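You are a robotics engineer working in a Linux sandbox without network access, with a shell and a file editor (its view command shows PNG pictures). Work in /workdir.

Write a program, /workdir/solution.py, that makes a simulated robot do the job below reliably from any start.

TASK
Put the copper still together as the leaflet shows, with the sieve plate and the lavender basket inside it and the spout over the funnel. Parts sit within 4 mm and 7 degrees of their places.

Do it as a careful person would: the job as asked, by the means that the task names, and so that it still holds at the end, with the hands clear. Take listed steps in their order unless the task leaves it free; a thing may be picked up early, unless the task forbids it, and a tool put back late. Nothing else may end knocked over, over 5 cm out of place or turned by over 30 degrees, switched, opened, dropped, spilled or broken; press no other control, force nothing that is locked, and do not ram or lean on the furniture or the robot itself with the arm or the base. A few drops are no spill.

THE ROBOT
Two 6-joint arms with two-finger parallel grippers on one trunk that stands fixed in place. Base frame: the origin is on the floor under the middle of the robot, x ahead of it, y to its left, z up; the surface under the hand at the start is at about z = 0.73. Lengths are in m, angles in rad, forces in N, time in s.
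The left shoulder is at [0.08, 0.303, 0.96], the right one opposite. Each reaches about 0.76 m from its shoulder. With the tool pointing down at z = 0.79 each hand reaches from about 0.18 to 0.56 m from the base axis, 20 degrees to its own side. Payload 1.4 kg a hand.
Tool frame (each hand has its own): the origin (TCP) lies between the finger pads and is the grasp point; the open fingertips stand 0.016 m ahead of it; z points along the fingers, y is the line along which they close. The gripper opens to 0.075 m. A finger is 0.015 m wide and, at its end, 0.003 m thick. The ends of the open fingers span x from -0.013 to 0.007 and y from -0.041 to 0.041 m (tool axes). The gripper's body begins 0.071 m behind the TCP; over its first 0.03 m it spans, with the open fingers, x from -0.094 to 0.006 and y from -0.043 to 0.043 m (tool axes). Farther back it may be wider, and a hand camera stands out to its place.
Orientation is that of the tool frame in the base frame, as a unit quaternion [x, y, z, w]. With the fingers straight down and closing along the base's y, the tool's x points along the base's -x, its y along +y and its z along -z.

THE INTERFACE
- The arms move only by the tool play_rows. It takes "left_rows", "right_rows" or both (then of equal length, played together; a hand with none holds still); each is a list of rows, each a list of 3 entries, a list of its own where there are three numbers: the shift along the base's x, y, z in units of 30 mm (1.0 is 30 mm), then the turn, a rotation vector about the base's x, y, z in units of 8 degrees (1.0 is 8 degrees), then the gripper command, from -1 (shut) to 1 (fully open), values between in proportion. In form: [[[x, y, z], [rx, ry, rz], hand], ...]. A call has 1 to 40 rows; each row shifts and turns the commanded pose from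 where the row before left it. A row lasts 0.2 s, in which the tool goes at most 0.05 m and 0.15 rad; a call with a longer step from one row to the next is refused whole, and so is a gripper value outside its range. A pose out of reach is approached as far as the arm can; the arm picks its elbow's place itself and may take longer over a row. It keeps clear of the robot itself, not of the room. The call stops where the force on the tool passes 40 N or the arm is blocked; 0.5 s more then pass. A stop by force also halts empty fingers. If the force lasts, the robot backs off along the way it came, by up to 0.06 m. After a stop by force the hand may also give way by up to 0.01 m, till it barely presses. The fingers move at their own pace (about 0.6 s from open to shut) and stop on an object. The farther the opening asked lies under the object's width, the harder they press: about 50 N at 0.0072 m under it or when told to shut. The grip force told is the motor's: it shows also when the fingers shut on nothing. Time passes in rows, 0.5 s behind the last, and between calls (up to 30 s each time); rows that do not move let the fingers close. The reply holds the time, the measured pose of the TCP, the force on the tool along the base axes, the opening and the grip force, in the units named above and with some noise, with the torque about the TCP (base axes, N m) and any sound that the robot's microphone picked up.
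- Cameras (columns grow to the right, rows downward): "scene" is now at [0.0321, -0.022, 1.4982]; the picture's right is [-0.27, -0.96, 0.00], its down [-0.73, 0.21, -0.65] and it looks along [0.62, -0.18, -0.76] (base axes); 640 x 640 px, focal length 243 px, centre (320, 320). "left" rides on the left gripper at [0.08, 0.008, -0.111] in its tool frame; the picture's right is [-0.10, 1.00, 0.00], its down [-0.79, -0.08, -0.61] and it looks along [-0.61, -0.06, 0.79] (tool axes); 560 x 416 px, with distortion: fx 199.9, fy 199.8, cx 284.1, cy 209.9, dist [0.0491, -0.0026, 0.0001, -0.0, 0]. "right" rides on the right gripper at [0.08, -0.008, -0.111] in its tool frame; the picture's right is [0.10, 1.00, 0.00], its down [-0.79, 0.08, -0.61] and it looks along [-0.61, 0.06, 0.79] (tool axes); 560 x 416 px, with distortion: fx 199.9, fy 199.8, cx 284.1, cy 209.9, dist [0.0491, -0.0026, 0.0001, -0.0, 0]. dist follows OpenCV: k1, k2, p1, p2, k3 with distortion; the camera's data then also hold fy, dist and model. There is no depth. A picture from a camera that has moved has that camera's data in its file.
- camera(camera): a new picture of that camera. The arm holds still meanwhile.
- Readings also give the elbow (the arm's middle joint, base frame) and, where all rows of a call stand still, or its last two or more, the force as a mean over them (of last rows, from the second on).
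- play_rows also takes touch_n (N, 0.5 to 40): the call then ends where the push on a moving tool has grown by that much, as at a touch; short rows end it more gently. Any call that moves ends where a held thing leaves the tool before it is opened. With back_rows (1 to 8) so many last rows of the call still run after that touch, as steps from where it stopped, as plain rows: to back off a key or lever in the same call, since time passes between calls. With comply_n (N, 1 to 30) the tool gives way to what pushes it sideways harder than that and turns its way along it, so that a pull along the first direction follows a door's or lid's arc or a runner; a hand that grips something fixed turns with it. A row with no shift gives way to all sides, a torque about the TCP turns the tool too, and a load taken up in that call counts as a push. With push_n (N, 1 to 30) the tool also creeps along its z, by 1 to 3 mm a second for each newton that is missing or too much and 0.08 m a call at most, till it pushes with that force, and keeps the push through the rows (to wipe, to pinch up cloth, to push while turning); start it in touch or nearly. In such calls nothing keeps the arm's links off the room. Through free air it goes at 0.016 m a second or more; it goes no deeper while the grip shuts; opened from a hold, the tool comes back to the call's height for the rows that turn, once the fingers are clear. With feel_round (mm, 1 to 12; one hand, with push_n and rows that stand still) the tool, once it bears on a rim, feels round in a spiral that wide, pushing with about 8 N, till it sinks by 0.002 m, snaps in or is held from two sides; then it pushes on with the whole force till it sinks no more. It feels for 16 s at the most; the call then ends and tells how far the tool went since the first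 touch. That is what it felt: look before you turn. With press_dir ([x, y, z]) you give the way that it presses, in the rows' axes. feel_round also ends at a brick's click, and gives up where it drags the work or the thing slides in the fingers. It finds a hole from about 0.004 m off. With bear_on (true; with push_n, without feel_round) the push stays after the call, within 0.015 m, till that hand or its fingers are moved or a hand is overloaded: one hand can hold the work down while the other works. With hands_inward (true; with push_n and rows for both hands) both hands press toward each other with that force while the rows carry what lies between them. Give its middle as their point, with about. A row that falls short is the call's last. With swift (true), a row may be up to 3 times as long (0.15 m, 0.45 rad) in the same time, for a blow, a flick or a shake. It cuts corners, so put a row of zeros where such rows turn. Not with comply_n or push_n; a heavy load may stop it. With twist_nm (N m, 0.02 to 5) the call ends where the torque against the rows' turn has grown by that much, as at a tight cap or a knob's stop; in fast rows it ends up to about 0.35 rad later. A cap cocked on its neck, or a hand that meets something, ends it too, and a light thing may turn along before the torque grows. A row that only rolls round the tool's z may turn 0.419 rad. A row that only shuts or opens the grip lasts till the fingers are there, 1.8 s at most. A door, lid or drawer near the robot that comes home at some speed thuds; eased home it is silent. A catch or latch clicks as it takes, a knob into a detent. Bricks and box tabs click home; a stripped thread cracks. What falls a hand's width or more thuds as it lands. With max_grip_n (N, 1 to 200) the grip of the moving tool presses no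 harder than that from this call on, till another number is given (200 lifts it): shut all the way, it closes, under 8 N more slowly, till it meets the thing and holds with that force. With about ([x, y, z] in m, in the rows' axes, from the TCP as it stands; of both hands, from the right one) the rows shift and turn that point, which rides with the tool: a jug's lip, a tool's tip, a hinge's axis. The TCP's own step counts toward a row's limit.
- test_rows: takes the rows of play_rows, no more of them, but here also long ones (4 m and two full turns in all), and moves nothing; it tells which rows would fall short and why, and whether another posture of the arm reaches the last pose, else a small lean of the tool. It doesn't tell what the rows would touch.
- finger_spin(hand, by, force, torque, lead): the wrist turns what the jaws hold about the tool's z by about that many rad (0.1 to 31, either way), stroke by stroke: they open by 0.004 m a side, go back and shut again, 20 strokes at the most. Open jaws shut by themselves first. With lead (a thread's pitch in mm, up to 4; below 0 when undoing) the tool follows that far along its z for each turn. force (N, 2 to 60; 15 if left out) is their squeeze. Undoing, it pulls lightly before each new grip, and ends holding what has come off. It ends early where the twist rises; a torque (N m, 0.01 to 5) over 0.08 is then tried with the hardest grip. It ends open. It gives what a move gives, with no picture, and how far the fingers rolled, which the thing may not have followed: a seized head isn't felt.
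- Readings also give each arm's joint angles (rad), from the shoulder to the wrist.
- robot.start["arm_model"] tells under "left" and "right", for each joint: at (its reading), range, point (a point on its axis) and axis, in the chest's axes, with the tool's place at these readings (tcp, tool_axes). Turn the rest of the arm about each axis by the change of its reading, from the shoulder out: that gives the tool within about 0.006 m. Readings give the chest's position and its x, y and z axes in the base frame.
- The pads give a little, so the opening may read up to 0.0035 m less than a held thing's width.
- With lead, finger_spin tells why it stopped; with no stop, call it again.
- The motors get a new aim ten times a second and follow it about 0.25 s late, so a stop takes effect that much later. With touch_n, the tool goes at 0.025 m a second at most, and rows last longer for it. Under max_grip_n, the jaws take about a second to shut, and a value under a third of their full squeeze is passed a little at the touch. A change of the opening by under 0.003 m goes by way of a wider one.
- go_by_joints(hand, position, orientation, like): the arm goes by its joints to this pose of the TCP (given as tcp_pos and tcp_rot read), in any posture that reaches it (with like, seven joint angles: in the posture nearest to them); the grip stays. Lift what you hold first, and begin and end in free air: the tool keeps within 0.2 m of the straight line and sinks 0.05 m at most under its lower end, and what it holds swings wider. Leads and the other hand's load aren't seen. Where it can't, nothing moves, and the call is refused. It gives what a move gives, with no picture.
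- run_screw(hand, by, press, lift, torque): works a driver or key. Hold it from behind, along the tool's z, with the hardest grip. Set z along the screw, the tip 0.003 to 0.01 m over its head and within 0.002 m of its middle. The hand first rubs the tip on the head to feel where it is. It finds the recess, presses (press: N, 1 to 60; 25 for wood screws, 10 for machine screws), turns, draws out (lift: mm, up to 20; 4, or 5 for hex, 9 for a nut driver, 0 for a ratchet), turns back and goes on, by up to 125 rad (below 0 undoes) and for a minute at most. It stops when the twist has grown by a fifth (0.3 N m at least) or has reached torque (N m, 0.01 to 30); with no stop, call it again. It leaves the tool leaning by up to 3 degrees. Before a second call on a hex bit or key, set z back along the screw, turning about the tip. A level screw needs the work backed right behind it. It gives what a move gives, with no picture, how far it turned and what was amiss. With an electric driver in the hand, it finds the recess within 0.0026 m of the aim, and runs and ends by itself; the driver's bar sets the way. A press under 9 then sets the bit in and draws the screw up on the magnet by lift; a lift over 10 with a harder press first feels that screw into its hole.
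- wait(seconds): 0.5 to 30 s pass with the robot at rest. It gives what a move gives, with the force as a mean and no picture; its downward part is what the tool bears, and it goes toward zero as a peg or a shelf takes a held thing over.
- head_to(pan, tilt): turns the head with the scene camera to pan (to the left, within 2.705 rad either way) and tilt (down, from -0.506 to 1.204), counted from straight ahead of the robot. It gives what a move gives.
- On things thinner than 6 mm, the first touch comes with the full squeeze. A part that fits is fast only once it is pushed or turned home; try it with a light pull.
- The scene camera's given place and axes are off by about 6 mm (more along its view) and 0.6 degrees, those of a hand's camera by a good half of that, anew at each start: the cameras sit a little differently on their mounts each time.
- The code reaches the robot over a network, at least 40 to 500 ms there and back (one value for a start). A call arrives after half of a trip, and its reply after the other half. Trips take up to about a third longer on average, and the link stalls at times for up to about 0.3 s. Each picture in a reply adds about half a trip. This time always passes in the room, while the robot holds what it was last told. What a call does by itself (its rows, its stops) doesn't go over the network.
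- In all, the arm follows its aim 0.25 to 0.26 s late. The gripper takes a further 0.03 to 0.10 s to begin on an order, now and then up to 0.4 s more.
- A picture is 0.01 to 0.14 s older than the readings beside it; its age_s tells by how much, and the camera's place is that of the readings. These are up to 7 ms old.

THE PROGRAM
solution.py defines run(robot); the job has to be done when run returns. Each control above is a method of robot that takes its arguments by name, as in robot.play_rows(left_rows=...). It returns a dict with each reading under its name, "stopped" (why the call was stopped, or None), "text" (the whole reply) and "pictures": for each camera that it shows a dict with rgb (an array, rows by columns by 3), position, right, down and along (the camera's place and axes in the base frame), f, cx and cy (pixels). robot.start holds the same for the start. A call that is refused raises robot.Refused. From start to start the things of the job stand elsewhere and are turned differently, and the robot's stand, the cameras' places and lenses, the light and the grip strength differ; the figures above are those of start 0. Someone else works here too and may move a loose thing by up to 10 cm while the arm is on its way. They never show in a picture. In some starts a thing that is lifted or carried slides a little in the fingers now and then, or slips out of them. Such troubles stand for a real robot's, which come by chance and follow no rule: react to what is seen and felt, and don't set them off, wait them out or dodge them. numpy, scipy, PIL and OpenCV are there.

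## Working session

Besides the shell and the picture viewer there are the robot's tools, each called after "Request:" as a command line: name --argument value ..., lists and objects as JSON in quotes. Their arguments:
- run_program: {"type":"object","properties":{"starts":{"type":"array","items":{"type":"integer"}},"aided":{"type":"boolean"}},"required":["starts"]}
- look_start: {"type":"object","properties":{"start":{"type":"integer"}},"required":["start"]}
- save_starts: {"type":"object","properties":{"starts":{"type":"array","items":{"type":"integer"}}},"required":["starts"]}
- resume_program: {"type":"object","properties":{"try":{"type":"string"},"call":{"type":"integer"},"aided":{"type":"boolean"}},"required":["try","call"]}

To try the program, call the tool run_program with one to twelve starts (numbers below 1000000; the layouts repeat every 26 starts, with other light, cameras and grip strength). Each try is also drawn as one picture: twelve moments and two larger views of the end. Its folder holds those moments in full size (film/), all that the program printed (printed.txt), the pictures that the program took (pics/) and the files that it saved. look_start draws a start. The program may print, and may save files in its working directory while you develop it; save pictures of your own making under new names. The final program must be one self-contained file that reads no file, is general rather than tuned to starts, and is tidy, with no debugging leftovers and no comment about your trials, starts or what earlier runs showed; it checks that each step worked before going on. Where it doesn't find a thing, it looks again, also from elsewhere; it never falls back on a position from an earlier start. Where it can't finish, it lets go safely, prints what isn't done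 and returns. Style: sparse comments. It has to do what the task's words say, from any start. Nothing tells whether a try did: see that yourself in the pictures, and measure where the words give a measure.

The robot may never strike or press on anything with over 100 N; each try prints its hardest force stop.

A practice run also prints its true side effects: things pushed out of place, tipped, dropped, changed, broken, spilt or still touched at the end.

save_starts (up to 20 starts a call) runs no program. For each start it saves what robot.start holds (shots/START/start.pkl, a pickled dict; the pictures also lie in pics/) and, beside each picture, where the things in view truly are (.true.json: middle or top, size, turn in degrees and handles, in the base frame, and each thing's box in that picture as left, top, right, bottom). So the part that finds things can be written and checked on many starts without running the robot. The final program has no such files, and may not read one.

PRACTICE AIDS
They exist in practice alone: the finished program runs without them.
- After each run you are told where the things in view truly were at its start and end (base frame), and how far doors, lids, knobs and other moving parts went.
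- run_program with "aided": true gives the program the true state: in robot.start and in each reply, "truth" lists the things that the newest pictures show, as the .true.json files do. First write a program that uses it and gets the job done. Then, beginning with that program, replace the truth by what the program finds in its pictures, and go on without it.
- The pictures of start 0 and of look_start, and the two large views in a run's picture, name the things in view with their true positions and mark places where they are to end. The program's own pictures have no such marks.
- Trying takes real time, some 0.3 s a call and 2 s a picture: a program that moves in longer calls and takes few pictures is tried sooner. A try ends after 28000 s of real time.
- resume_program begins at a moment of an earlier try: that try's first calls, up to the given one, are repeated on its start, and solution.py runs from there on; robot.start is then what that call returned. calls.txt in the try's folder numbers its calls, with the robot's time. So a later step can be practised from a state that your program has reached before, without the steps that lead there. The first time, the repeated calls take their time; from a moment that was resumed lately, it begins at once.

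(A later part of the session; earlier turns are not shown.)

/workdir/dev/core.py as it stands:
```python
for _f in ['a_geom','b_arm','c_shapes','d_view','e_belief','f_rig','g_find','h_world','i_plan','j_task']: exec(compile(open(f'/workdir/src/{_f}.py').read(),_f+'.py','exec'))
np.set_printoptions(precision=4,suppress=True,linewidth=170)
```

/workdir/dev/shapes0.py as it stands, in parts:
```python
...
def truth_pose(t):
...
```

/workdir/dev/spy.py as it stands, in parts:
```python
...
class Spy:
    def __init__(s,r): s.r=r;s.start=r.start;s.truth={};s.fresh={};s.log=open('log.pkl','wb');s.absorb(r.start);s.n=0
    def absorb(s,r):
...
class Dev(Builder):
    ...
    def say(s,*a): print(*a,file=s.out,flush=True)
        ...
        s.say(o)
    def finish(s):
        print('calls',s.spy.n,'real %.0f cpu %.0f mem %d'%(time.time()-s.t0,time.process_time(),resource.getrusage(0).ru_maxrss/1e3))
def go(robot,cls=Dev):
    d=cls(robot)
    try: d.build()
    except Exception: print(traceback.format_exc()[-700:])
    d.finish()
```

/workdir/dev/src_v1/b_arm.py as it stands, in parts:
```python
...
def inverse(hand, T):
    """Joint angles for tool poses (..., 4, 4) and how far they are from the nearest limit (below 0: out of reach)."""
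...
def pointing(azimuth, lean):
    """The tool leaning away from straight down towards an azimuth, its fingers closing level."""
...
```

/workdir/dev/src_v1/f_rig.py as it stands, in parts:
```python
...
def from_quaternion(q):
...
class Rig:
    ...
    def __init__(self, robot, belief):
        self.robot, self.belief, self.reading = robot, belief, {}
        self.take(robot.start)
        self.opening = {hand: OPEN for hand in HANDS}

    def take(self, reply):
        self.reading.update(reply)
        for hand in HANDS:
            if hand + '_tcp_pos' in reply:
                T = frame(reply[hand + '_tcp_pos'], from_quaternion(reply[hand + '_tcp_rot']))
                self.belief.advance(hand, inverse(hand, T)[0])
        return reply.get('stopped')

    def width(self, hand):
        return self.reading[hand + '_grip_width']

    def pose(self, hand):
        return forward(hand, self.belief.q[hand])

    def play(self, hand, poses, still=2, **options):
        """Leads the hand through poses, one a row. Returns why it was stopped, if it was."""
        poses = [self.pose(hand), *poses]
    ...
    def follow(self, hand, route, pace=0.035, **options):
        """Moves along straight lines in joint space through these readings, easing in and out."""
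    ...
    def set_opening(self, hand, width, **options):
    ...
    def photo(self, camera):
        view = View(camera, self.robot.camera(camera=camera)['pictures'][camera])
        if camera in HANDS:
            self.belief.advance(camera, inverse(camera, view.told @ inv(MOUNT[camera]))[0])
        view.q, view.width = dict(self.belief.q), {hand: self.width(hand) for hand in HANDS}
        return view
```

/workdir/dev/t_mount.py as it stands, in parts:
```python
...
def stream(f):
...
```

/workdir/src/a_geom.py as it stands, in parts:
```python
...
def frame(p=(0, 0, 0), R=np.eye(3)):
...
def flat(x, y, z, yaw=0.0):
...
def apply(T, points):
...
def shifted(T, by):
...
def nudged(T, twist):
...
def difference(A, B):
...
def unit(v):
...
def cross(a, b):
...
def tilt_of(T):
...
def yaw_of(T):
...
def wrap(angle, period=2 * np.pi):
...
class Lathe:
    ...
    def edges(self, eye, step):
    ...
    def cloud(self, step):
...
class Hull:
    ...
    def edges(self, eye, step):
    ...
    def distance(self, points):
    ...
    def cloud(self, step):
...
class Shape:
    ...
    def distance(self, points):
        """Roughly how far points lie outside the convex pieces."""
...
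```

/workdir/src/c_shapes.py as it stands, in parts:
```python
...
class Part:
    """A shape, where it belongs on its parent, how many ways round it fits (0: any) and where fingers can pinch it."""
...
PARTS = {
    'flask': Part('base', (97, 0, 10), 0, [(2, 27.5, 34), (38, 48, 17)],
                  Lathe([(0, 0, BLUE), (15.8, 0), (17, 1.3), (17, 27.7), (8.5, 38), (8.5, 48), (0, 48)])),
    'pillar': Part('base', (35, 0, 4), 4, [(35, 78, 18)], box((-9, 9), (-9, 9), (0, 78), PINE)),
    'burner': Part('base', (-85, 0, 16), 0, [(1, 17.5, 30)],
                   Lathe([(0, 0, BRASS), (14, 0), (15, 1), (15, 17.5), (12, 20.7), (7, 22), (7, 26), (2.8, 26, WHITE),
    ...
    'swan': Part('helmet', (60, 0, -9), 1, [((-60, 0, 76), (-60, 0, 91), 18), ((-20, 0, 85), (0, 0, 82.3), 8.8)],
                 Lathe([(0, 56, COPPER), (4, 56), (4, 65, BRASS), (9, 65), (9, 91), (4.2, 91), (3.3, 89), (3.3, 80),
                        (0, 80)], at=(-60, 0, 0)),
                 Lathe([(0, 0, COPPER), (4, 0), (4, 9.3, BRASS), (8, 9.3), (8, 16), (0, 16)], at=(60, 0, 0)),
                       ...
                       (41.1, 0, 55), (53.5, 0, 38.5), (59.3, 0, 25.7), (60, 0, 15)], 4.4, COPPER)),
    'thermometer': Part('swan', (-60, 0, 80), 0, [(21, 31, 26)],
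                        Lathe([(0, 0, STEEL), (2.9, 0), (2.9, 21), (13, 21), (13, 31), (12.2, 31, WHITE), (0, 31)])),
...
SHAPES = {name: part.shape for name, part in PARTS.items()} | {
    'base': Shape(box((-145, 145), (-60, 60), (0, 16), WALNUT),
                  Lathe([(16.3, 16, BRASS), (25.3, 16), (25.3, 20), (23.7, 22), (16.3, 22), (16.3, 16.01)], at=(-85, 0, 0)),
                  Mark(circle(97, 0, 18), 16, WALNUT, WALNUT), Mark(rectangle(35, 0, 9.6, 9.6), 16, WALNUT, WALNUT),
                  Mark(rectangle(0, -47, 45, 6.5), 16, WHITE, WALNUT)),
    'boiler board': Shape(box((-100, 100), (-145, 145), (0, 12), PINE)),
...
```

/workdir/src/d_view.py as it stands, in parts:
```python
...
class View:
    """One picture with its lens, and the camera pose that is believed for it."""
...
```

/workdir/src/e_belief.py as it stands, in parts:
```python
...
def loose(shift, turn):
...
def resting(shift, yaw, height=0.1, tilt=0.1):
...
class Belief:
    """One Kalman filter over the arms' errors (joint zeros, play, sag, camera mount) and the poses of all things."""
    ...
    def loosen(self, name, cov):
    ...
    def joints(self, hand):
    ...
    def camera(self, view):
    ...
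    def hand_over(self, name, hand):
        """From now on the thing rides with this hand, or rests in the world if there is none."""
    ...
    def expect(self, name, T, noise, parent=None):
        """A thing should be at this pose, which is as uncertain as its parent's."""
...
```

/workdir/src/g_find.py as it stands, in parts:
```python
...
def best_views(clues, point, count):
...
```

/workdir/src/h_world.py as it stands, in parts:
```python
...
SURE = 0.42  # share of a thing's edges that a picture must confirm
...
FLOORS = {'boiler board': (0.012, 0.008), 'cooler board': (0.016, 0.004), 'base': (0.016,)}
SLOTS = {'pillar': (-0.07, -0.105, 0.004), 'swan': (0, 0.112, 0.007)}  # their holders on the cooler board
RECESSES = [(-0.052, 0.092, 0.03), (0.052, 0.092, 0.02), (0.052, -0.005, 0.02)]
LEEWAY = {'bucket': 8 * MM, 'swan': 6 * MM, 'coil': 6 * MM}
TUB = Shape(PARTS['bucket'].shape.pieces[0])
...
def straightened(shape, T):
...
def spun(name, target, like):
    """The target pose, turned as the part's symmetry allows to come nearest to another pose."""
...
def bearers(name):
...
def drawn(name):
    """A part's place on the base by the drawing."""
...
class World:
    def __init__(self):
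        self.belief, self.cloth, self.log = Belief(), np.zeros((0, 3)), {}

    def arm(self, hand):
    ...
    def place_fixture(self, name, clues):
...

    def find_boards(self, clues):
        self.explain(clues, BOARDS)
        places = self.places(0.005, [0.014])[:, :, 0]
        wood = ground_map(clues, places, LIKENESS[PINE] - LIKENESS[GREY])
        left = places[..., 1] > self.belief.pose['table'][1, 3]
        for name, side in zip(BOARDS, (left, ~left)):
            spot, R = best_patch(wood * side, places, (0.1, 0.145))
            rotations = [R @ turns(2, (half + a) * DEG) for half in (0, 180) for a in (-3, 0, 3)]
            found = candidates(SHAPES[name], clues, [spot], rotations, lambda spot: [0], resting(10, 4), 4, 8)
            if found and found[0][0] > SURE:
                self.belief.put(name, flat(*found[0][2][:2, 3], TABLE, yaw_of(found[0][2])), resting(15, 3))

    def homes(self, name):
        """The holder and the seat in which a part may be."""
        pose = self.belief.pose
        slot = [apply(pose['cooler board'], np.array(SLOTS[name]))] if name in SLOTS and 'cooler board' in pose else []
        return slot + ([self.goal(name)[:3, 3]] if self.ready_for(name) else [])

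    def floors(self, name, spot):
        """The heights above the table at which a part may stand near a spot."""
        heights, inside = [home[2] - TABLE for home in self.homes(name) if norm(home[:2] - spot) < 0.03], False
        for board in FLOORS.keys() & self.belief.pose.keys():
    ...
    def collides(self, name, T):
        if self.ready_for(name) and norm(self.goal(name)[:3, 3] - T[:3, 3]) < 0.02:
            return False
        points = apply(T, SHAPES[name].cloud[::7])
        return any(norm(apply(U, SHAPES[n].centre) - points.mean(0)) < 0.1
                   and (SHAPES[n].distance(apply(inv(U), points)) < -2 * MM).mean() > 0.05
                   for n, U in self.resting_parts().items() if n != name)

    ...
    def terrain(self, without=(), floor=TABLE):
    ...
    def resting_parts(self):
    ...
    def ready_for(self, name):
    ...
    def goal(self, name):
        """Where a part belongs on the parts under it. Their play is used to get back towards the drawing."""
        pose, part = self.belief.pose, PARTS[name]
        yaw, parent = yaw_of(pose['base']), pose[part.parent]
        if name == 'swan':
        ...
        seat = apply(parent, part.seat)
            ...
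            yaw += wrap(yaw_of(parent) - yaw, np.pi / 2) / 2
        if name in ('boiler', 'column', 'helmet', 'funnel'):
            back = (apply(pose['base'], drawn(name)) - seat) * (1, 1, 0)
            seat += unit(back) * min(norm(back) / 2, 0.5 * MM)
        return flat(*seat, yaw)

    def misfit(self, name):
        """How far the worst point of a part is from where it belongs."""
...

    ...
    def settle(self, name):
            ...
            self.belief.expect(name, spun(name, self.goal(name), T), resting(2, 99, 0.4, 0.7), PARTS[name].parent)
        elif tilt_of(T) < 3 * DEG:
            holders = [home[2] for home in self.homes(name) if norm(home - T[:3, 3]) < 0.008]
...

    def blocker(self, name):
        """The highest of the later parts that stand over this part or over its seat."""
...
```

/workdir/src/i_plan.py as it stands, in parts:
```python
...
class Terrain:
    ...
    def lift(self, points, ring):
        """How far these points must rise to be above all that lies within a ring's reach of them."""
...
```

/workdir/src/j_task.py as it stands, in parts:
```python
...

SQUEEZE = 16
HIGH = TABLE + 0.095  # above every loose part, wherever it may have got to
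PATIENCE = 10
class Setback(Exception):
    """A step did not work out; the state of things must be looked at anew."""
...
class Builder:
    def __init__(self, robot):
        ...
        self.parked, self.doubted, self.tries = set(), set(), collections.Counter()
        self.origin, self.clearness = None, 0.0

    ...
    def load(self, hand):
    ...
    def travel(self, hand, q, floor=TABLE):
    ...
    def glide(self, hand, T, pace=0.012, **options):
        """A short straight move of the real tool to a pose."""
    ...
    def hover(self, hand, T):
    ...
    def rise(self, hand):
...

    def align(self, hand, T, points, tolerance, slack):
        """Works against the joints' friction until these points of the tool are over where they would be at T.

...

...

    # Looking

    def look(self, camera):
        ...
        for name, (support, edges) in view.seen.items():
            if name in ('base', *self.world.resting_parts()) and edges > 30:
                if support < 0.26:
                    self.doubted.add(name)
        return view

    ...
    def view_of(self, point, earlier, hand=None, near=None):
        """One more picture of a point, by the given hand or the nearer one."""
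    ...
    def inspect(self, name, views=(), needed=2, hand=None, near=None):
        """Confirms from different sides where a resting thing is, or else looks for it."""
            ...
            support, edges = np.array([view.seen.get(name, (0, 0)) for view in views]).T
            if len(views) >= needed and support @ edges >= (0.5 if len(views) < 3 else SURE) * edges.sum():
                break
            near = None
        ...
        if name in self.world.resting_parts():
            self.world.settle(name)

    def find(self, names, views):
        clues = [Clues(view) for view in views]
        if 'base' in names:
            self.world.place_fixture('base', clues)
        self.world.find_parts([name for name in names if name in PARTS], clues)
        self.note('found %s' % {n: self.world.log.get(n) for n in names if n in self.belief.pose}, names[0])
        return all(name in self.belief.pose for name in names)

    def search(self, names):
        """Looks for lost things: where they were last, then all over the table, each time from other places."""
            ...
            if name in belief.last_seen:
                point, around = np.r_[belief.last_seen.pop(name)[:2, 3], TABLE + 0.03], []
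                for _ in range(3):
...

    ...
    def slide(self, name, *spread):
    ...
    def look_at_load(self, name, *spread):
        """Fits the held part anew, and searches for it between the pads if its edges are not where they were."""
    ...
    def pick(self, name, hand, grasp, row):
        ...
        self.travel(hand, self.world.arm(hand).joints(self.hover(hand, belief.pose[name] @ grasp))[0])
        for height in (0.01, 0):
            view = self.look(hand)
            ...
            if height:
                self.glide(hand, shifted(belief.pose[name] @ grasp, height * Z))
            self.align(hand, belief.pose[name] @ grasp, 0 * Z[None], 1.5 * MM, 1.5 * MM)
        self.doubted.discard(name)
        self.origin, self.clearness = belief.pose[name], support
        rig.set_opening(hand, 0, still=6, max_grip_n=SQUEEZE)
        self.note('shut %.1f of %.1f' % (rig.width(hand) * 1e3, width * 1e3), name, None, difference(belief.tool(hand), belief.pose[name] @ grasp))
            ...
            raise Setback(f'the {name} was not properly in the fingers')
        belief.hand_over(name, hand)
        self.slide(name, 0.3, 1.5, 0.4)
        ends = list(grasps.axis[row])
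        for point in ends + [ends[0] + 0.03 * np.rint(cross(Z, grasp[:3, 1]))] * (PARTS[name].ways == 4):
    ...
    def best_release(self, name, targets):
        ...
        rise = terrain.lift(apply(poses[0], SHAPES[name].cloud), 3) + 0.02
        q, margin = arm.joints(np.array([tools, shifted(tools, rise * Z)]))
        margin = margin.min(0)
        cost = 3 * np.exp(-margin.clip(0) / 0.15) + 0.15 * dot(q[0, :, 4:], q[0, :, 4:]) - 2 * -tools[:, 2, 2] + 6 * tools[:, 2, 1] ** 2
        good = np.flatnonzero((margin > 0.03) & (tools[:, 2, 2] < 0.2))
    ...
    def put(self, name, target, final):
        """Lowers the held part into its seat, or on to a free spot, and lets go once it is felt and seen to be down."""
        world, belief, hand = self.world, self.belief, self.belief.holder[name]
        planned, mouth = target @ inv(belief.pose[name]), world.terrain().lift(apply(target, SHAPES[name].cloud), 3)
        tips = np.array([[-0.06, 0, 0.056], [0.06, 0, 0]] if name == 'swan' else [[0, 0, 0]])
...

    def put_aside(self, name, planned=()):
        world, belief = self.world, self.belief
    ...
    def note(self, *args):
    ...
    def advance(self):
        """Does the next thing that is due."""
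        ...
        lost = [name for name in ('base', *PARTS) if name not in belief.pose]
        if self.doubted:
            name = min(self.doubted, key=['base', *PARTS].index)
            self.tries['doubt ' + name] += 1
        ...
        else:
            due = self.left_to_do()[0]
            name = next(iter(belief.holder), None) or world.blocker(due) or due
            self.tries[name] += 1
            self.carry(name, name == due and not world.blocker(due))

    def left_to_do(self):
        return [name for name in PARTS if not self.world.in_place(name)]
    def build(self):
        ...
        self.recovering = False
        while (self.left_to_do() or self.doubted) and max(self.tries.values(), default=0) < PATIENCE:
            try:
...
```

```bash
cd /workdir/dev; python - <<'E'
from t_mount import *
L=stream('/workdir/runs/016_start7/log.pkl')
for k in range(556,570):
    n,a,r=L[k]
    if n=='play_rows':
        h=[x for x in a if x.endswith('rows')][0][:-5];R=a[h+'_rows']
        print(k+1,len(R),(np.sum([x[0] for x in R],0)*30).round(1),'%.2f'%R[0][2],np.array(r[h+'_tcp_pos'])*1e3,r[h+'_contact_force'],r.get(h+'_mean force'),r[h+'_grip_width'])
E
```

```text
557 3 [ 0.5  0.2 -0. ] -1.00 [523.5 -68.5 908.6] [0.9, 0.2, 0.0] [1.08, -1.04, -0.33] 0.0414
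558 3 [-0.2  0.8  0. ] -1.00 [523.2 -67.8 907.2] [0.8, -0.5, -0.8] [1.41, -0.93, -0.19] 0.0414
559 3 [ 0.  -0.   1.9] -1.00 [523.1 -67.  907.2] [-1.0, 0.3, -1.4] [-1.73, 1.23, -1.19] 0.0414
560 3 [ 0.2 -0.7  1.9] -1.00 [522.1 -68.5 908.2] [5.0, -3.4, -0.7] [1.0, -0.69, -0.63] 0.0414
561 4 [ 0.4 -0.3 -4. ] -1.00 [523.7 -67.5 906.9] [-0.6, 0.4, -0.3] [-0.95, 0.85, -0.68] 0.0414
562 4 [-0.4 -0.3 -4. ] -1.00 [524.5 -67.7 905. ] [1.0, -1.0, 0.2] [1.28, -0.92, -0.17] 0.0414
563 4 [-1.1 -0.1 -4. ] -1.00 [522.7 -67.6 899.6] [0.6, -0.1, 0.1] [0.22, -0.9, -0.47] 0.0414
564 4 [-0.  -1.1 -4. ] -1.00 [523.6 -68.7 898.8] [-0.6, 0.3, -0.3] [1.29, -0.65, -0.15] 0.0414
565 4 [-1.1 -0.3 -4. ] -1.00 [522.2 -68.2 893. ] [-1.0, 0.2, -1.6] [-1.27, 0.76, -1.23] 0.0414
566 4 [ 0.2 -1.  -4. ] -1.00 [522.4 -68.7 891.4] [-0.3, 0.5, -0.8] [-0.57, 0.24, -0.28] 0.0414
568 5 [0.  0.  4.4] 0.45 [524.9 -70.9 897.8] [-0.5, 0.7, -0.3] [-1.59, 1.42, -0.4] 0.0543
569 7 [-0.2  0.8 49.9] 0.45 [524.1 -70.2 947.6] [-1.3, 0.5, 0.5] [-2.61, 1.6, -1.36] 0.0543
```

```bash
cd /workdir; cat > dev/x_fine.py <<'E'
from spy import *
def run(robot):
    B=Belief();rig=Rig(robot,B);h='right';seed=int(os.getcwd().split('start')[1]);rng=np.random.default_rng(seed)
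    rig.opening[h]=.03;res=collections.defaultdict(list)
    for p,az,lean in [((.52,-.07,.92),.5,30),((.45,-.33,.9),-.4,10),((.58,-.25,.95),.9,45),((.4,-.15,.9),1.3,20)]:
        T0=frame(p,pointing(az,lean*DEG));rig.follow(h,[inverse(h,shifted(T0,.05*Z))[0]])
        for rep in range(2):
          for g,r,n,st in [(1,1,2,4),(.6,0,2,4),(.6,.25,2,4),(.35,.15,2,3),(.6,.25,6,4)]:
            T=nudged(T0,rng.normal(size=6)*[.002,.002,0,.01,.01,.01]);tip=apply(inv(T),T[:3,3]-.04*Z)
            rig.play(h,[nudged(rig.pose(h),difference(shifted(T,.045*Z),rig.pose(h))*s) for s in (.4,.8,1)],still=1)
            rig.play(h,[nudged(rig.pose(h),difference(shifted(T,.02*Z),rig.pose(h))*s) for s in (.4,.8,1)])
            E=[];dz=[]
            for k in range(7):
                now=rig.pose(h);tw=difference(T,now)*r;lat=apply(T,tip)-apply(now,tip)
                tw[:3]=g*lat-cross(tw[3:],-.04*Z);tw[2]=-st*MM
                if k>4: tw=np.r_[-st*MM*Z,0,0,0]
                rig.play(h,[nudged(now,tw*(i+1)/n) for i in range(n)])
                E.append(norm((apply(T,tip)-apply(rig.pose(h),tip))[:2])*1e3);dz.append((now[2,3]-rig.pose(h)[2,3])*1e3)
            res[g,r,n,st].append(E+[np.std(dz),norm(difference(T,rig.pose(h))[3:])/DEG])
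    for k,v in res.items(): print(k,np.sqrt(np.mean(np.square(v),0)).round(2))
import os
E

```

```text
(no output)
```

Request:
run_program --starts '[7,5]' --aided true

```text
start 7: the program ran to its end; ended at 645 s after 364 calls; force stops 0; side effects: none; picture: runs/018_start7/film.png
truly, at the start (base frame, m): still base middle [0.532, -0.161, 0.741], turned -84.0 degrees; spirit burner middle [0.469, 0.234, 0.758], turned 89.0 degrees; stove ring middle [0.394, 0.292, 0.76], turned 83.0 degrees; copper boiler middle [0.575, 0.197, 0.773], turned -96.0 degrees; sieve plate middle [0.341, -0.012, 0.743], turned -131.0 degrees; copper column middle [0.603, 0.333, 0.756], turned 17.0 degrees; lavender basket middle [0.382, 0.203, 0.761], turned 111.0 degrees; onion helmet middle [0.564, 0.094, 0.766], turned -96.0 degrees; square pillar middle [0.37, -0.37, 0.773], turned -89.0 degrees; blue receiving flask middle [0.357, -0.232, 0.754], turned 94.0 degrees; porcelain funnel middle [0.418, -0.225, 0.745], turned -61.0 degrees; cooling bucket middle [0.446, -0.553, 0.768], turned 120.0 degrees; cooling coil middle [0.335, -0.567, 0.769], turned -3.0 degrees; swan neck middle [0.589, -0.434, 0.782], turned -89.0 degrees; thermometer middle [0.645, -0.264, 0.745], turned 179.0 degrees; cooler board middle [0.477, -0.438, 0.766], turned -89.0 degrees
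truly, at the end (base frame, m): still base middle [0.532, -0.161, 0.741], turned -84.0 degrees; spirit burner middle [0.469, 0.234, 0.758], turned 89.0 degrees; stove ring middle [0.394, 0.292, 0.76], turned 83.0 degrees; copper boiler middle [0.575, 0.197, 0.773], turned -96.0 degrees; sieve plate middle [0.341, -0.012, 0.743], turned -131.0 degrees; copper column middle [0.603, 0.333, 0.756], turned 17.0 degrees; lavender basket middle [0.382, 0.203, 0.761], turned 111.0 degrees; onion helmet middle [0.564, 0.094, 0.766], turned -96.0 degrees; square pillar middle [0.37, -0.37, 0.773], turned -89.0 degrees; blue receiving flask middle [0.357, -0.232, 0.754], turned 94.0 degrees; porcelain funnel middle [0.418, -0.225, 0.745], turned -61.0 degrees; cooling bucket middle [0.446, -0.553, 0.768], turned 120.0 degrees; cooling coil middle [0.335, -0.567, 0.769], turned -3.0 degrees; thermometer middle [0.645, -0.264, 0.745], turned 179.0 degrees; cooler board middle [0.477, -0.438, 0.766], turned -89.0 degrees; boiler board middle [0.478, 0.155, 0.736], turned -96.0 degrees
(1, 1, 2, 4) [1.12 1.01 0.92 0.81 0.64 1.19 1.11 1.61 0.35]
(0.6, 0, 2, 4) [0.93 1.25 0.65 0.92 0.75 0.96 0.67 1.28 0.48]
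(0.6, 0.25, 2, 4) [0.77 0.97 0.74 0.71 0.61 0.78 0.86 1.22 0.42]
(0.35, 0.15, 2, 3) [1.38 1.14 0.78 1.   0.89 1.16 1.14 1.05 0.54]
(0.6, 0.25, 6, 4) [1.18 1.23 0.9  0.86 0.7  0.82 0.76 1.51 0.36]

start 5: the program ran to its end; ended at 630 s after 364 calls; force stops 0; side effects: none; picture: runs/018_start5/film.png
truly, at the start (base frame, m): still base middle [0.515, -0.225, 0.741], turned -90.0 degrees; spirit burner middle [0.474, 0.001, 0.756], turned -108.0 degrees; stove ring middle [0.355, 0.203, 0.754], turned -116.0 degrees; copper boiler middle [0.564, 0.104, 0.773], turned -91.0 degrees; sieve plate middle [0.489, 0.134, 0.755], turned -170.0 degrees; copper column middle [0.662, 0.208, 0.756], turned -131.0 degrees; lavender basket middle [0.612, -0.025, 0.761], turned -156.0 degrees; onion helmet middle [0.447, 0.221, 0.758], turned 82.0 degrees; square pillar middle [0.376, -0.44, 0.773], turned -90.0 degrees; blue receiving flask middle [0.472, -0.646, 0.754], turned 140.0 degrees; porcelain funnel middle [0.658, -0.215, 0.745], turned 31.0 degrees; cooling bucket middle [0.375, -0.242, 0.765], turned 172.0 degrees; cooling coil middle [0.446, -0.454, 0.785], turned -111.0 degrees; thermometer middle [0.367, -0.319, 0.745], turned -38.0 degrees; cooler board middle [0.482, -0.51, 0.766], turned -90.0 degrees; boiler board middle [0.471, 0.053, 0.736], turned -91.0 degrees
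truly, at the end (base frame, m): still base middle [0.515, -0.225, 0.741], turned -90.0 degrees; spirit burner middle [0.474, 0.001, 0.756], turned -108.0 degrees; stove ring middle [0.355, 0.203, 0.754], turned -116.0 degrees; copper boiler middle [0.564, 0.104, 0.773], turned -91.0 degrees; sieve plate middle [0.489, 0.134, 0.755], turned -170.0 degrees; copper column middle [0.662, 0.208, 0.756], turned -131.0 degrees; lavender basket middle [0.612, -0.025, 0.761], turned -156.0 degrees; onion helmet middle [0.447, 0.221, 0.758], turned 82.0 degrees; square pillar middle [0.376, -0.44, 0.773], turned -90.0 degrees; porcelain funnel middle [0.658, -0.215, 0.745], turned 31.0 degrees; cooling bucket middle [0.375, -0.242, 0.765], turned 172.0 degrees; cooling coil middle [0.446, -0.454, 0.785], turned -111.0 degrees; thermometer middle [0.367, -0.319, 0.745], turned -38.0 degrees; boiler board middle [0.471, 0.053, 0.736], turned -91.0 degrees; cooler board middle [0.482, -0.51, 0.766], turned -90.0 degrees; green t-shirt middle [0.763, -0.006, 0.762], its own corners (two of the hem, then the upper outer ends) [[0.684, -0.011, 0.731], [0.756, -0.002, 0.731], [0.812, -0.104, 0.731], [0.708, 0.071, 0.731]], the middle of its top edge [0.847, -0.028, 0.735], 21% lying open
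(1, 1, 2, 4) [0.66 1.   1.03 1.03 0.94 1.04 0.76 1.53 0.33]
(0.6, 0, 2, 4) [0.97 0.84 0.54 0.54 0.76 0.66 0.85 1.38 0.47]
(0.6, 0.25, 2, 4) [0.92 0.85 0.87 0.67 0.77 0.77 1.   1.3  0.27]
(0.35, 0.15, 2, 3) [0.86 0.93 0.9  0.76 0.71 0.91 0.68 1.04 0.5 ]
(0.6, 0.25, 6, 4) [0.93 0.86 0.86 0.54 0.59 0.76 0.82 1.34 0.3 ]
```

```bash
cd /workdir; cp dev/stub.py solution.py; rm -rf dev/src_v2; cp -r src dev/src_v2; python - <<'E'
import re
def sub(f,a,b,n=1):
    s=open(f).read();assert s.count(a)>=1,(f,a);open(f,'w').write(s.replace(a,b) if n==0 else s.replace(a,b,n))
f='src/f_rig.py'
sub(f,"""        self.robot, self.belief, self.reading = robot, belief, {}
        self.take(robot.start)
        self.opening = {hand: OPEN for hand in HANDS}

    def take(self, reply):
        self.reading.update(reply)
        for hand in HANDS:
            if hand + '_tcp_pos' in reply:
                T = frame(reply[hand + '_tcp_pos'], from_quaternion(reply[hand + '_tcp_rot']))
                self.belief.advance(hand, inverse(hand, T)[0])
        return reply.get('stopped')

    def width(self, hand):
        return self.reading[hand + '_grip_width']
""","""        self.robot, self.belief, self.reading = robot, belief, {}
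        self.opening, self.offsets = {hand: OPEN for hand in HANDS}, {hand: [] for hand in HANDS}
        self.take(robot.start)

    def take(self, reply):
        self.reading.update(reply)
        for hand in HANDS:
            offset = np.median(self.offsets[hand] or [np.zeros(6)], axis=0)
            self.belief.advance(hand, inverse(hand, nudged(self.read_pose(hand), offset))[0])
        return reply.get('stopped')

    def read_pose(self, hand):
        return frame(self.reading[hand + '_tcp_pos'], from_quaternion(self.reading[hand + '_tcp_rot']))

    def width(self, hand):
        return self.reading[hand + '_grip_width']

    def push(self, hand):
        return self.reading.get(hand + '_mean force', self.reading[hand + '_contact_force'])[2]
""")
sub(f,"""        view = View(camera, self.robot.camera(camera=camera)['pictures'][camera])
        if camera in HANDS:
            self.belief.advance(camera, inverse(camera, view.told @ inv(MOUNT[camera]))[0])
""","""        \"\"\"A hand camera's place is the finer reading of its tool, and shows the offset of the other one.\"\"\"
        view = View(camera, self.robot.camera(camera=camera)['pictures'][camera])
        if camera in HANDS:
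            tool = view.told @ inv(MOUNT[camera])
            self.offsets[camera].append(difference(tool, self.read_pose(camera)))
            self.belief.advance(camera, inverse(camera, tool)[0])
""")
f='src/c_shapes.py'
sub(f,"""(9, 91), (4.2, 91), (3.3, 89), (3.3, 80),
                        (0, 80)], at=(-60, 0, 0)),""","""(9, 91), (4.2, 91), (4.2, 77.5),
                        (0, 77.5)], at=(-60, 0, 0), vague=[6]),""")
sub(f,"Part('swan', (-60, 0, 80)","Part('swan', (-60, 0, 77.5)")
f='src/h_world.py'
sub(f,"""        self.belief, self.cloth, self.log = Belief(), np.zeros((0, 3)), {}
""","""        self.belief, self.cloth, self.seated, self.log = Belief(), np.zeros((0, 3)), set(), {}
""")
sub(f,"""            if found and found[0][0] > SURE:
                self.belief.put(name, flat(*found[0][2][:2, 3], TABLE, yaw_of(found[0][2])), resting(15, 3))

    def homes""","""            if found and found[0][0] > SURE:
                ways = [flat(*found[0][2][:2, 3], TABLE, yaw_of(found[0][2]) + half) for half in (0, np.pi)]
                self.belief.put(name, max(ways, key=lambda T: self.holders_filled(T, clues)), resting(15, 3))

    @staticmethod
    def holders_filled(board, clues):
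        \"\"\"The evidence for parts in the holders of a board at this pose, which tells its ends apart.\"\"\"
        spots = {name: board @ frame(slot) for name, slot in SLOTS.items()}
        return sum(fit(SHAPES[name], T, resting(4, 3, 2), [c.view for c in best_views(clues, T[:3, 3] + 0.04 * Z, 5)])[1]
                   for name, T in spots.items())

    def homes""")
sub(f,"""        points = apply(T, SHAPES[name].cloud[::7])
        return any(""","""        points, pose = apply(T, SHAPES[name].cloud[::7]), self.belief.pose
        if any(SHAPES[n].pieces[0].distance(apply(inv(pose[n]) @ T, SHAPES[name].centre)) < 2 * MM for n in FLOORS if n in pose):
            return True
        return any(""")
s=open(f).read();a=s.index("    def misfit(self, name):");b=s.index("        elif tilt_of(T) < 3 * DEG:")
s=s[:a]+'''    def fault(self, name):
        """How far a part is from its seat and from the drawing, as a share of what is allowed."""
        T, centre = self.belief.world(name), frame(SHAPES[name].centre)
        off = difference(T @ centre, spun(name, self.goal(name), T) @ centre)
        astray = T[:2, 3] - apply(self.belief.pose['base'], drawn(name))[:2]
        return max(norm(off[:3]) / (3.5 * MM), norm(astray) / (4 * MM), norm(off[3:]) / (6 * DEG))

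    def in_place(self, name):
        return name in self.seated and name in self.resting_parts() and self.ready_for(name) and self.fault(name) < 1.6

    def settle(self, name, limit=1.0):
        """A part that is seen to stand about straight stands exactly so, on its seat or on a known floor."""
        T = self.belief.pose[name]
        self.seated.discard(name)
        if self.ready_for(name) and self.fault(name) < limit:
            self.seated.add(name)
            tilt = 3 if name in WOBBLY else 0.7
            self.belief.expect(name, spun(name, self.goal(name), T), resting(2, 99, 0.4, tilt), PARTS[name].parent)
'''+s[b:]
s=s.replace("LEEWAY = {'bucket': 8 * MM, 'swan': 6 * MM, 'coil': 6 * MM}","WOBBLY = ('funnel', 'thermometer')")
s=s.replace("""        if name in ('boiler', 'column', 'helmet', 'funnel'):
            back = (apply(pose['base'], drawn(name)) - seat) * (1, 1, 0)
            seat += unit(back) * min(norm(back) / 2, 0.5 * MM)""","""        if name in ('boiler', 'column', 'helmet', 'funnel', 'sieve', 'basket'):
            back = (apply(pose['base'], drawn(name)) - seat) * (1, 1, 0)
            seat += unit(back) * min(0.6 * norm(back), 0.7 * MM)""")
open(f,'w').write(s)

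f='src/j_task.py'
s=open(f).read()
a=s.index("    def align(self");b=s.index("    # Looking")
s=s[:a]+'''    def height(self, hand, T, point):
        return (apply(self.belief.tool(hand), point) - apply(T, point))[2]

    def steer(self, hand, T, point, sink, gain=0.6):
        """One step down that takes out a share of the error by which a point of the tool misses its place at T."""
        now = self.belief.tool(hand) @ frame(point)
        twist = difference(T @ frame(point), now) * gain * (1, 1, 0, 0.4, 0.4, 0.4) - sink * np.eye(6)[2]
        self.glide(hand, nudged(now, twist) @ frame(-point))

    def approach(self, hand, T, point, low, high):
        """Sinks steadily to a height over T. With the joints' friction, a hand that turns back jumps sideways."""
        for _ in range(14):
            height = self.height(hand, T, point)
            if low < height < high:
                break
            step = 0.7 * (height - max(low, high - 3 * MM))
            self.steer(hand, T, point, np.clip(step, 1.5 * MM, max(4 * MM, step / 2)) if step > 0 else step - MM)

    def press(self, hand, T, point, mouth):
        """Sinks in short steps until the load bears on something. Returns its height over T."""
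        free, stalls, gap = self.rig.push(hand), 0, self.height(hand, T, point)
        for _ in range(30):
            push, down = self.rig.push(hand) - free, gap < 2 * MM
            if gap < -6 * MM or push > (1.3 if down else 3) or stalls > (1 if down else 2):
                break
            sink = 8 * MM if 0.012 < gap < mouth - 5 * MM and push < 1 and not stalls else 3.5 * MM
            self.steer(hand, T, point, sink, 0.6 if gap > mouth - 2 * MM else 0.15)
            gap, before = self.height(hand, T, point), gap
            stalls = stalls + 1 if before - gap < 1.2 * MM else 0
            self.trace.append('%.1f/%.1f' % (gap * 1e3, self.rig.push(hand) - free))
            if before - gap > 2.5 * MM and self.rig.push(hand) - free < 0.8:
                free += 0.4 * (self.rig.push(hand) - free)
        return gap

'''+s[b:]
s=s.replace("""            if name in ('base', *self.world.resting_parts()) and edges > 30:
                if support < 0.26:
                    self.doubted.add(name)
""","""            if name in ('base', *self.world.resting_parts()) and edges > 30 and support < 0.26 and not self.world.covered(name):
                self.doubted.add(name)
""")
s=s.replace("""            if len(views) >= needed and support @ edges >= (0.5 if len(views) < 3 else SURE) * edges.sum():
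""","""            if len(views) >= needed and edges.max() > 22 and support @ edges > (0.5 if len(views) < 3 else SURE) * edges.sum():
""")
s=s.replace("""            self.world.settle(name)

    def find(""","""            self.note('fault %.2f' % self.world.fault(name) if self.world.ready_for(name) else 'fault -', name)
            self.world.settle(name, min(0.6 + 0.1 * self.tries[name], 1.15) if name not in self.world.seated else 1.15)

    def find(""")
s=s.replace("""                self.glide(hand, shifted(belief.pose[name] @ grasp, height * Z))
            self.align(hand, belief.pose[name] @ grasp, 0 * Z[None], 1.5 * MM, 1.5 * MM)
""","""                self.glide(hand, shifted(belief.pose[name] @ grasp, 0.016 * Z))
            self.approach(hand, belief.pose[name] @ grasp, 0 * Z, -1.5 * MM, height + 1.3 * MM)
""").replace("for height in (0.01, 0):","for height in (6 * MM, 0):")
s=s.replace("max_grip_n=SQUEEZE)","max_grip_n=16 if name in DELICATE else 28)").replace("SQUEEZE = 16\n","DELICATE = ('flask', 'funnel', 'basket', 'thermometer')\n")
s=s.replace("""        belief.hand_over(name, hand)
""","""        belief.hand_over(name, hand)
        self.world.seated.discard(name)
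""")
s=s.replace("""        q, margin = arm.joints(np.array([tools, shifted(tools, rise * Z)]))
        margin = margin.min(0)
        cost = 3""","""        q, margin = arm.joints(shifted(tools[None], np.array([1.5 * MM * Z, rise * Z])[:, None]))
        margin = margin.min(0)
        cost = 3""")
a=s.index("        planned, mouth = target");b=s.index("    def put_aside")
s=s[:a]+'''        planned, mouth = target @ inv(belief.pose[name]), world.terrain().lift(apply(target, SHAPES[name].cloud), 2)
        foot = 0.028 * Z * (name == 'swan') if final else SHAPES[name].centre

        def aim():
            """The tool's pose with the part down, and the part's foot in the tool's frame."""
            pose = spun(name, world.goal(name) if final else target, planned @ belief.pose[name])
            return pose @ inv(belief.pose[name]), apply(belief.pose[name], foot)

        def look(tag, *spread):
            view = self.look_at_load(name, *spread)
            self.note(tag, name, view, difference(belief.tool(hand) @ frame(aim()[1]), aim()[0] @ frame(aim()[1])))
            if final and self.doubted & set(bearers(name)):
                raise Setback(f'the seat of the {name} has moved')

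        self.travel(hand, world.arm(hand).joints(self.hover(hand, aim()[0]))[0])
        look('over', 0.6, 1)
        if norm(difference(aim()[0], planned) * (1, 1, 1, 0.06, 0.06, 0.06)) > 0.012:
            raise Setback(f'the {name} has slid in the fingers')
        for lap in range(7):
            self.glide(hand, shifted(aim()[0], (mouth + 0.02) * Z))
            for height in (0.011, 4 * MM) if final else (5 * MM,):
                look('near', 0.2, 0.4, 0.1)
                self.approach(hand, *aim(), -1, mouth + height)
            self.note('aligned', name, None, difference(belief.tool(hand) @ frame(aim()[1]), aim()[0] @ frame(aim()[1])))
            self.trace = []
            gap = self.press(hand, *aim(), mouth)
            self.note('pressed gap %.1f of %.1f %s' % (gap * 1e3, mouth * 1e3, ' '.join(self.trace)), name)
            if not final:
                break
            for bearer in bearers(name):
                belief.loosen(bearer, resting(0.5, 0.3) if bearer == 'base' else resting(0.6, 1, 0.2, 0.6))
            self.slide(name, 0.8, 1, 0.3 if gap < 3 * MM else 1)
            if gap > 3 * MM and abs(gap - mouth) < 4 * MM:
                belief.expect(name, shifted(belief.world(name), (mouth - gap) * Z), resting(99, 99, 1, 99), PARTS[name].parent)
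            look('down', 0, 0, 0)
            if max(gap, self.height(hand, *aim())) < 3.3 * MM and world.fault(name) < 1.8:
                break
        else:
            self.rise(hand)
            return False
        self.let_go(name, final)
        return True

    def let_go(self, name, final):
        world, belief, hand = self.world, self.belief, self.belief.holder[name]
        belief.hand_over(name, None)
        T = belief.pose[name]
        if not final and tilt_of(T) < 30 * DEG:
            belief.put(name, straightened(SHAPES[name], T), resting(3, 3, 3, 1))
            belief.pose[name][2, 3] = apply(T, SHAPES[name].cloud)[:, 2].min()
        belief.loosen(name, loose(2, 5))
        if final:
            noise = resting(1.5, 99, 0.7, 6 if name in WOBBLY else 2.5)
            belief.expect(name, spun(name, world.goal(name), T), noise, PARTS[name].parent)
        self.rig.set_opening(hand, min(self.rig.width(hand) + LET_GO + MM, OPEN), still=5)
        self.rise(hand)
        view = self.look(hand)
        self.note('left', name, view)
        self.inspect(name, [view], 3 if name in WOBBLY else 2, hand)

'''+s[b:]
s=s.replace("self.origin, self.clearness = None, 0.0","self.origin, self.clearness, self.trace = None, 0.0, []")
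open(f,'w').write(s)
f='src/h_world.py'
sub(f,"""    def blocker(self, name):""","""    def covered(self, name):
        \"\"\"Whether a seated part bears or hides a later one, which then vouches for it.\"\"\"
        return name in self.seated and any(self.in_place(n) for n in PARTS if name in bearers(n) or HIDDEN_BY.get(name) == n)

    def blocker(self, name):""")
sub(f,"WOBBLY = ","HIDDEN_BY = {'burner': 'stove', 'sieve': 'column', 'basket': 'helmet'}\nWOBBLY = ")
E
grep -n "LEEWAY\|misfit" src/*.py; cat > dev/dg.py <<'E'
import sys,re,glob
for d in sorted(glob.glob('/workdir/runs/%s'%sys.argv[1]),key=lambda d:int(d.split('start')[1])):
    L=open(d+'/notes.txt').read().split('\n');out=[];mis=[]
    for l in L:
        m=re.search(r'fault ([\d.]+)',l);g=re.search(r'gap (-?[\d.]+)',l);s=re.search(r'slide\? ([\d.]+) -> ([\d.]+)',l)
        if m and float(m[1])<3: mis.append(l.split()[1][:3]+m[1].lstrip('0'))
        if 'SETBACK' in l or 'found' in l or 'relay' in l or 'FINAL' in l or (g and not -3<float(g[1])<3.3) or (s and float(s[2])>float(s[1])+.02):
            if g: l=l[:l.index(' of ')].replace('pressed ','')+'/'+l.split(' of ')[1].split()[0]
            out.append(re.sub(r' +',' ',re.sub(r'np.float64\(([\d.]{4})\d*\)',r'\1',re.sub(r' F-?\d.*','',l.replace('base     SETBACK','!')))).strip()[:210 if 'FINAL' in l else 100])
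    n=int(sys.argv[2]) if sys.argv[2:] else 25
    print('==',d.split('/')[-1],' '.join(mis));print('  '+' ; '.join(out[:n]+[o for o in out[n:] if 'FINAL' in o]))
E
python - <<'E'
s=open('/workdir/dev/spy.py').read()
s=s.replace("""    def finish(s):
""","""    def finish(s):
        F=s.spy.truth;G=truth_pose(F['base']);o=''
        for n in PARTS:
            if n not in F: continue
            c=apply(G,drawn(n)+np.array([{'bucket':.0185,'swan':-.0005}.get(n,0),0,F[n]['size'][2]/2]));e=(F[n]['centre']-c)*1e3
            y=wrap(F[n]['yaw']-F['base']['yaw'],360/PARTS[n].ways) if PARTS[n].ways else 0
            o+=' %s%.1f'%(n[:2],norm(e))+('t%d'%F[n]['tilt'] if F[n]['tilt']>1 else '')+('y%d'%y if abs(y)>1 else '')+('z%.0f'%e[2] if abs(e[2])>1.6 else '')
        s.say('999 FINAL'+o)
""").replace("s.truth={};","s.truth={};pickle.dump(r.start,open('start.pkl','wb'));")
open('/workdir/dev/spy.py','w').write(s)
E
cd dev; python replay.py '016_start0'; python - <<'E'
import pickle
t=pickle.load(open('/workdir/dev/truths.pkl','rb'));print(t[0]['base'])
import inspect,shapes0;print(inspect.getsource(shapes0.truth_pose))
E
```

```text
016_start0
{'name': 'still base', 'centre': [0.547, -0.224, 0.741], 'size': [0.29, 0.12, 0.022], 'yaw': -89.0, 'tilt': 0, 'foot_top_z': [0.73, 0.752]}
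def truth_pose(t):
    n=NAMES[t['name']];c=np.array([0,0,t['size'][2]/2])
    if n=='bucket': c[0]=.047-.0285
    R=turns(2,t['yaw']*DEG)@turns(1,t['tilt']*DEG)
    return frame(np.array(t['centre'])-R@c,R)
```

```bash
cd /workdir; python - <<'E'
f='src/j_task.py';s=open(f).read()
s=s.replace("""        if 'base' in names:
            self.world.place_fixture('base', clues)
""","""        if 'base' in names:
            self.world.place_fixture('base', clues)
            if 'base' in self.belief.pose:
                self.world.follow_base()
""")
s=s.replace("""        if self.doubted:
            name = min(""","""        if self.doubted and 'base' not in lost:
            name = min(""")
s=s.replace("""        else:
            due = self.left_to_do()[0]
""","""        elif not self.left_to_do():
            self.look_over()
        else:
            due, self.checked = self.left_to_do()[0], False
""")
s=s.replace("""    def left_to_do(self):""","""    def look_over(self):
        views = []
        for name in ('boiler', 'bucket', 'swan'):
            views.append(self.view_of(apply(self.belief.pose[name], SHAPES[name].centre), views[-1:]))
            self.note('final', name, views[-1])
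        self.doubted.update(WOBBLY)
        self.checked = True

    def left_to_do(self):""")
s=s.replace("while (self.left_to_do() or self.doubted) and","while (self.left_to_do() or self.doubted or not self.checked) and")
s=s.replace("self.origin, self.clearness, self.trace = None, 0.0, []","self.origin, self.clearness, self.checked, self.trace = None, 0.0, False, []")
open(f,'w').write(s)
f='src/h_world.py';s=open(f).read()
s=s.replace("""    def find_boards(""","""    def follow_base(self):
        \"\"\"The base was found in a new place: what is seated on it has gone along.\"\"\"
        belief = self.belief
        if 'base' in belief.last_seen:
            move = belief.pose['base'] @ inv(belief.last_seen.pop('base'))
            for name in self.seated & self.resting_parts().keys():
                belief.put(name, move @ belief.pose[name], loose(3, 1))

    def find_boards(""")
open(f,'w').write(s)
f='src/j_task.py';s=open(f).read()
s=s.replace("belief.last_seen.pop(name)[:2, 3], TABLE + 0.03], []","belief.last_seen[name][:2, 3], TABLE + 0.03], []")
open(f,'w').write(s)
E
```

```text
(no output)
```

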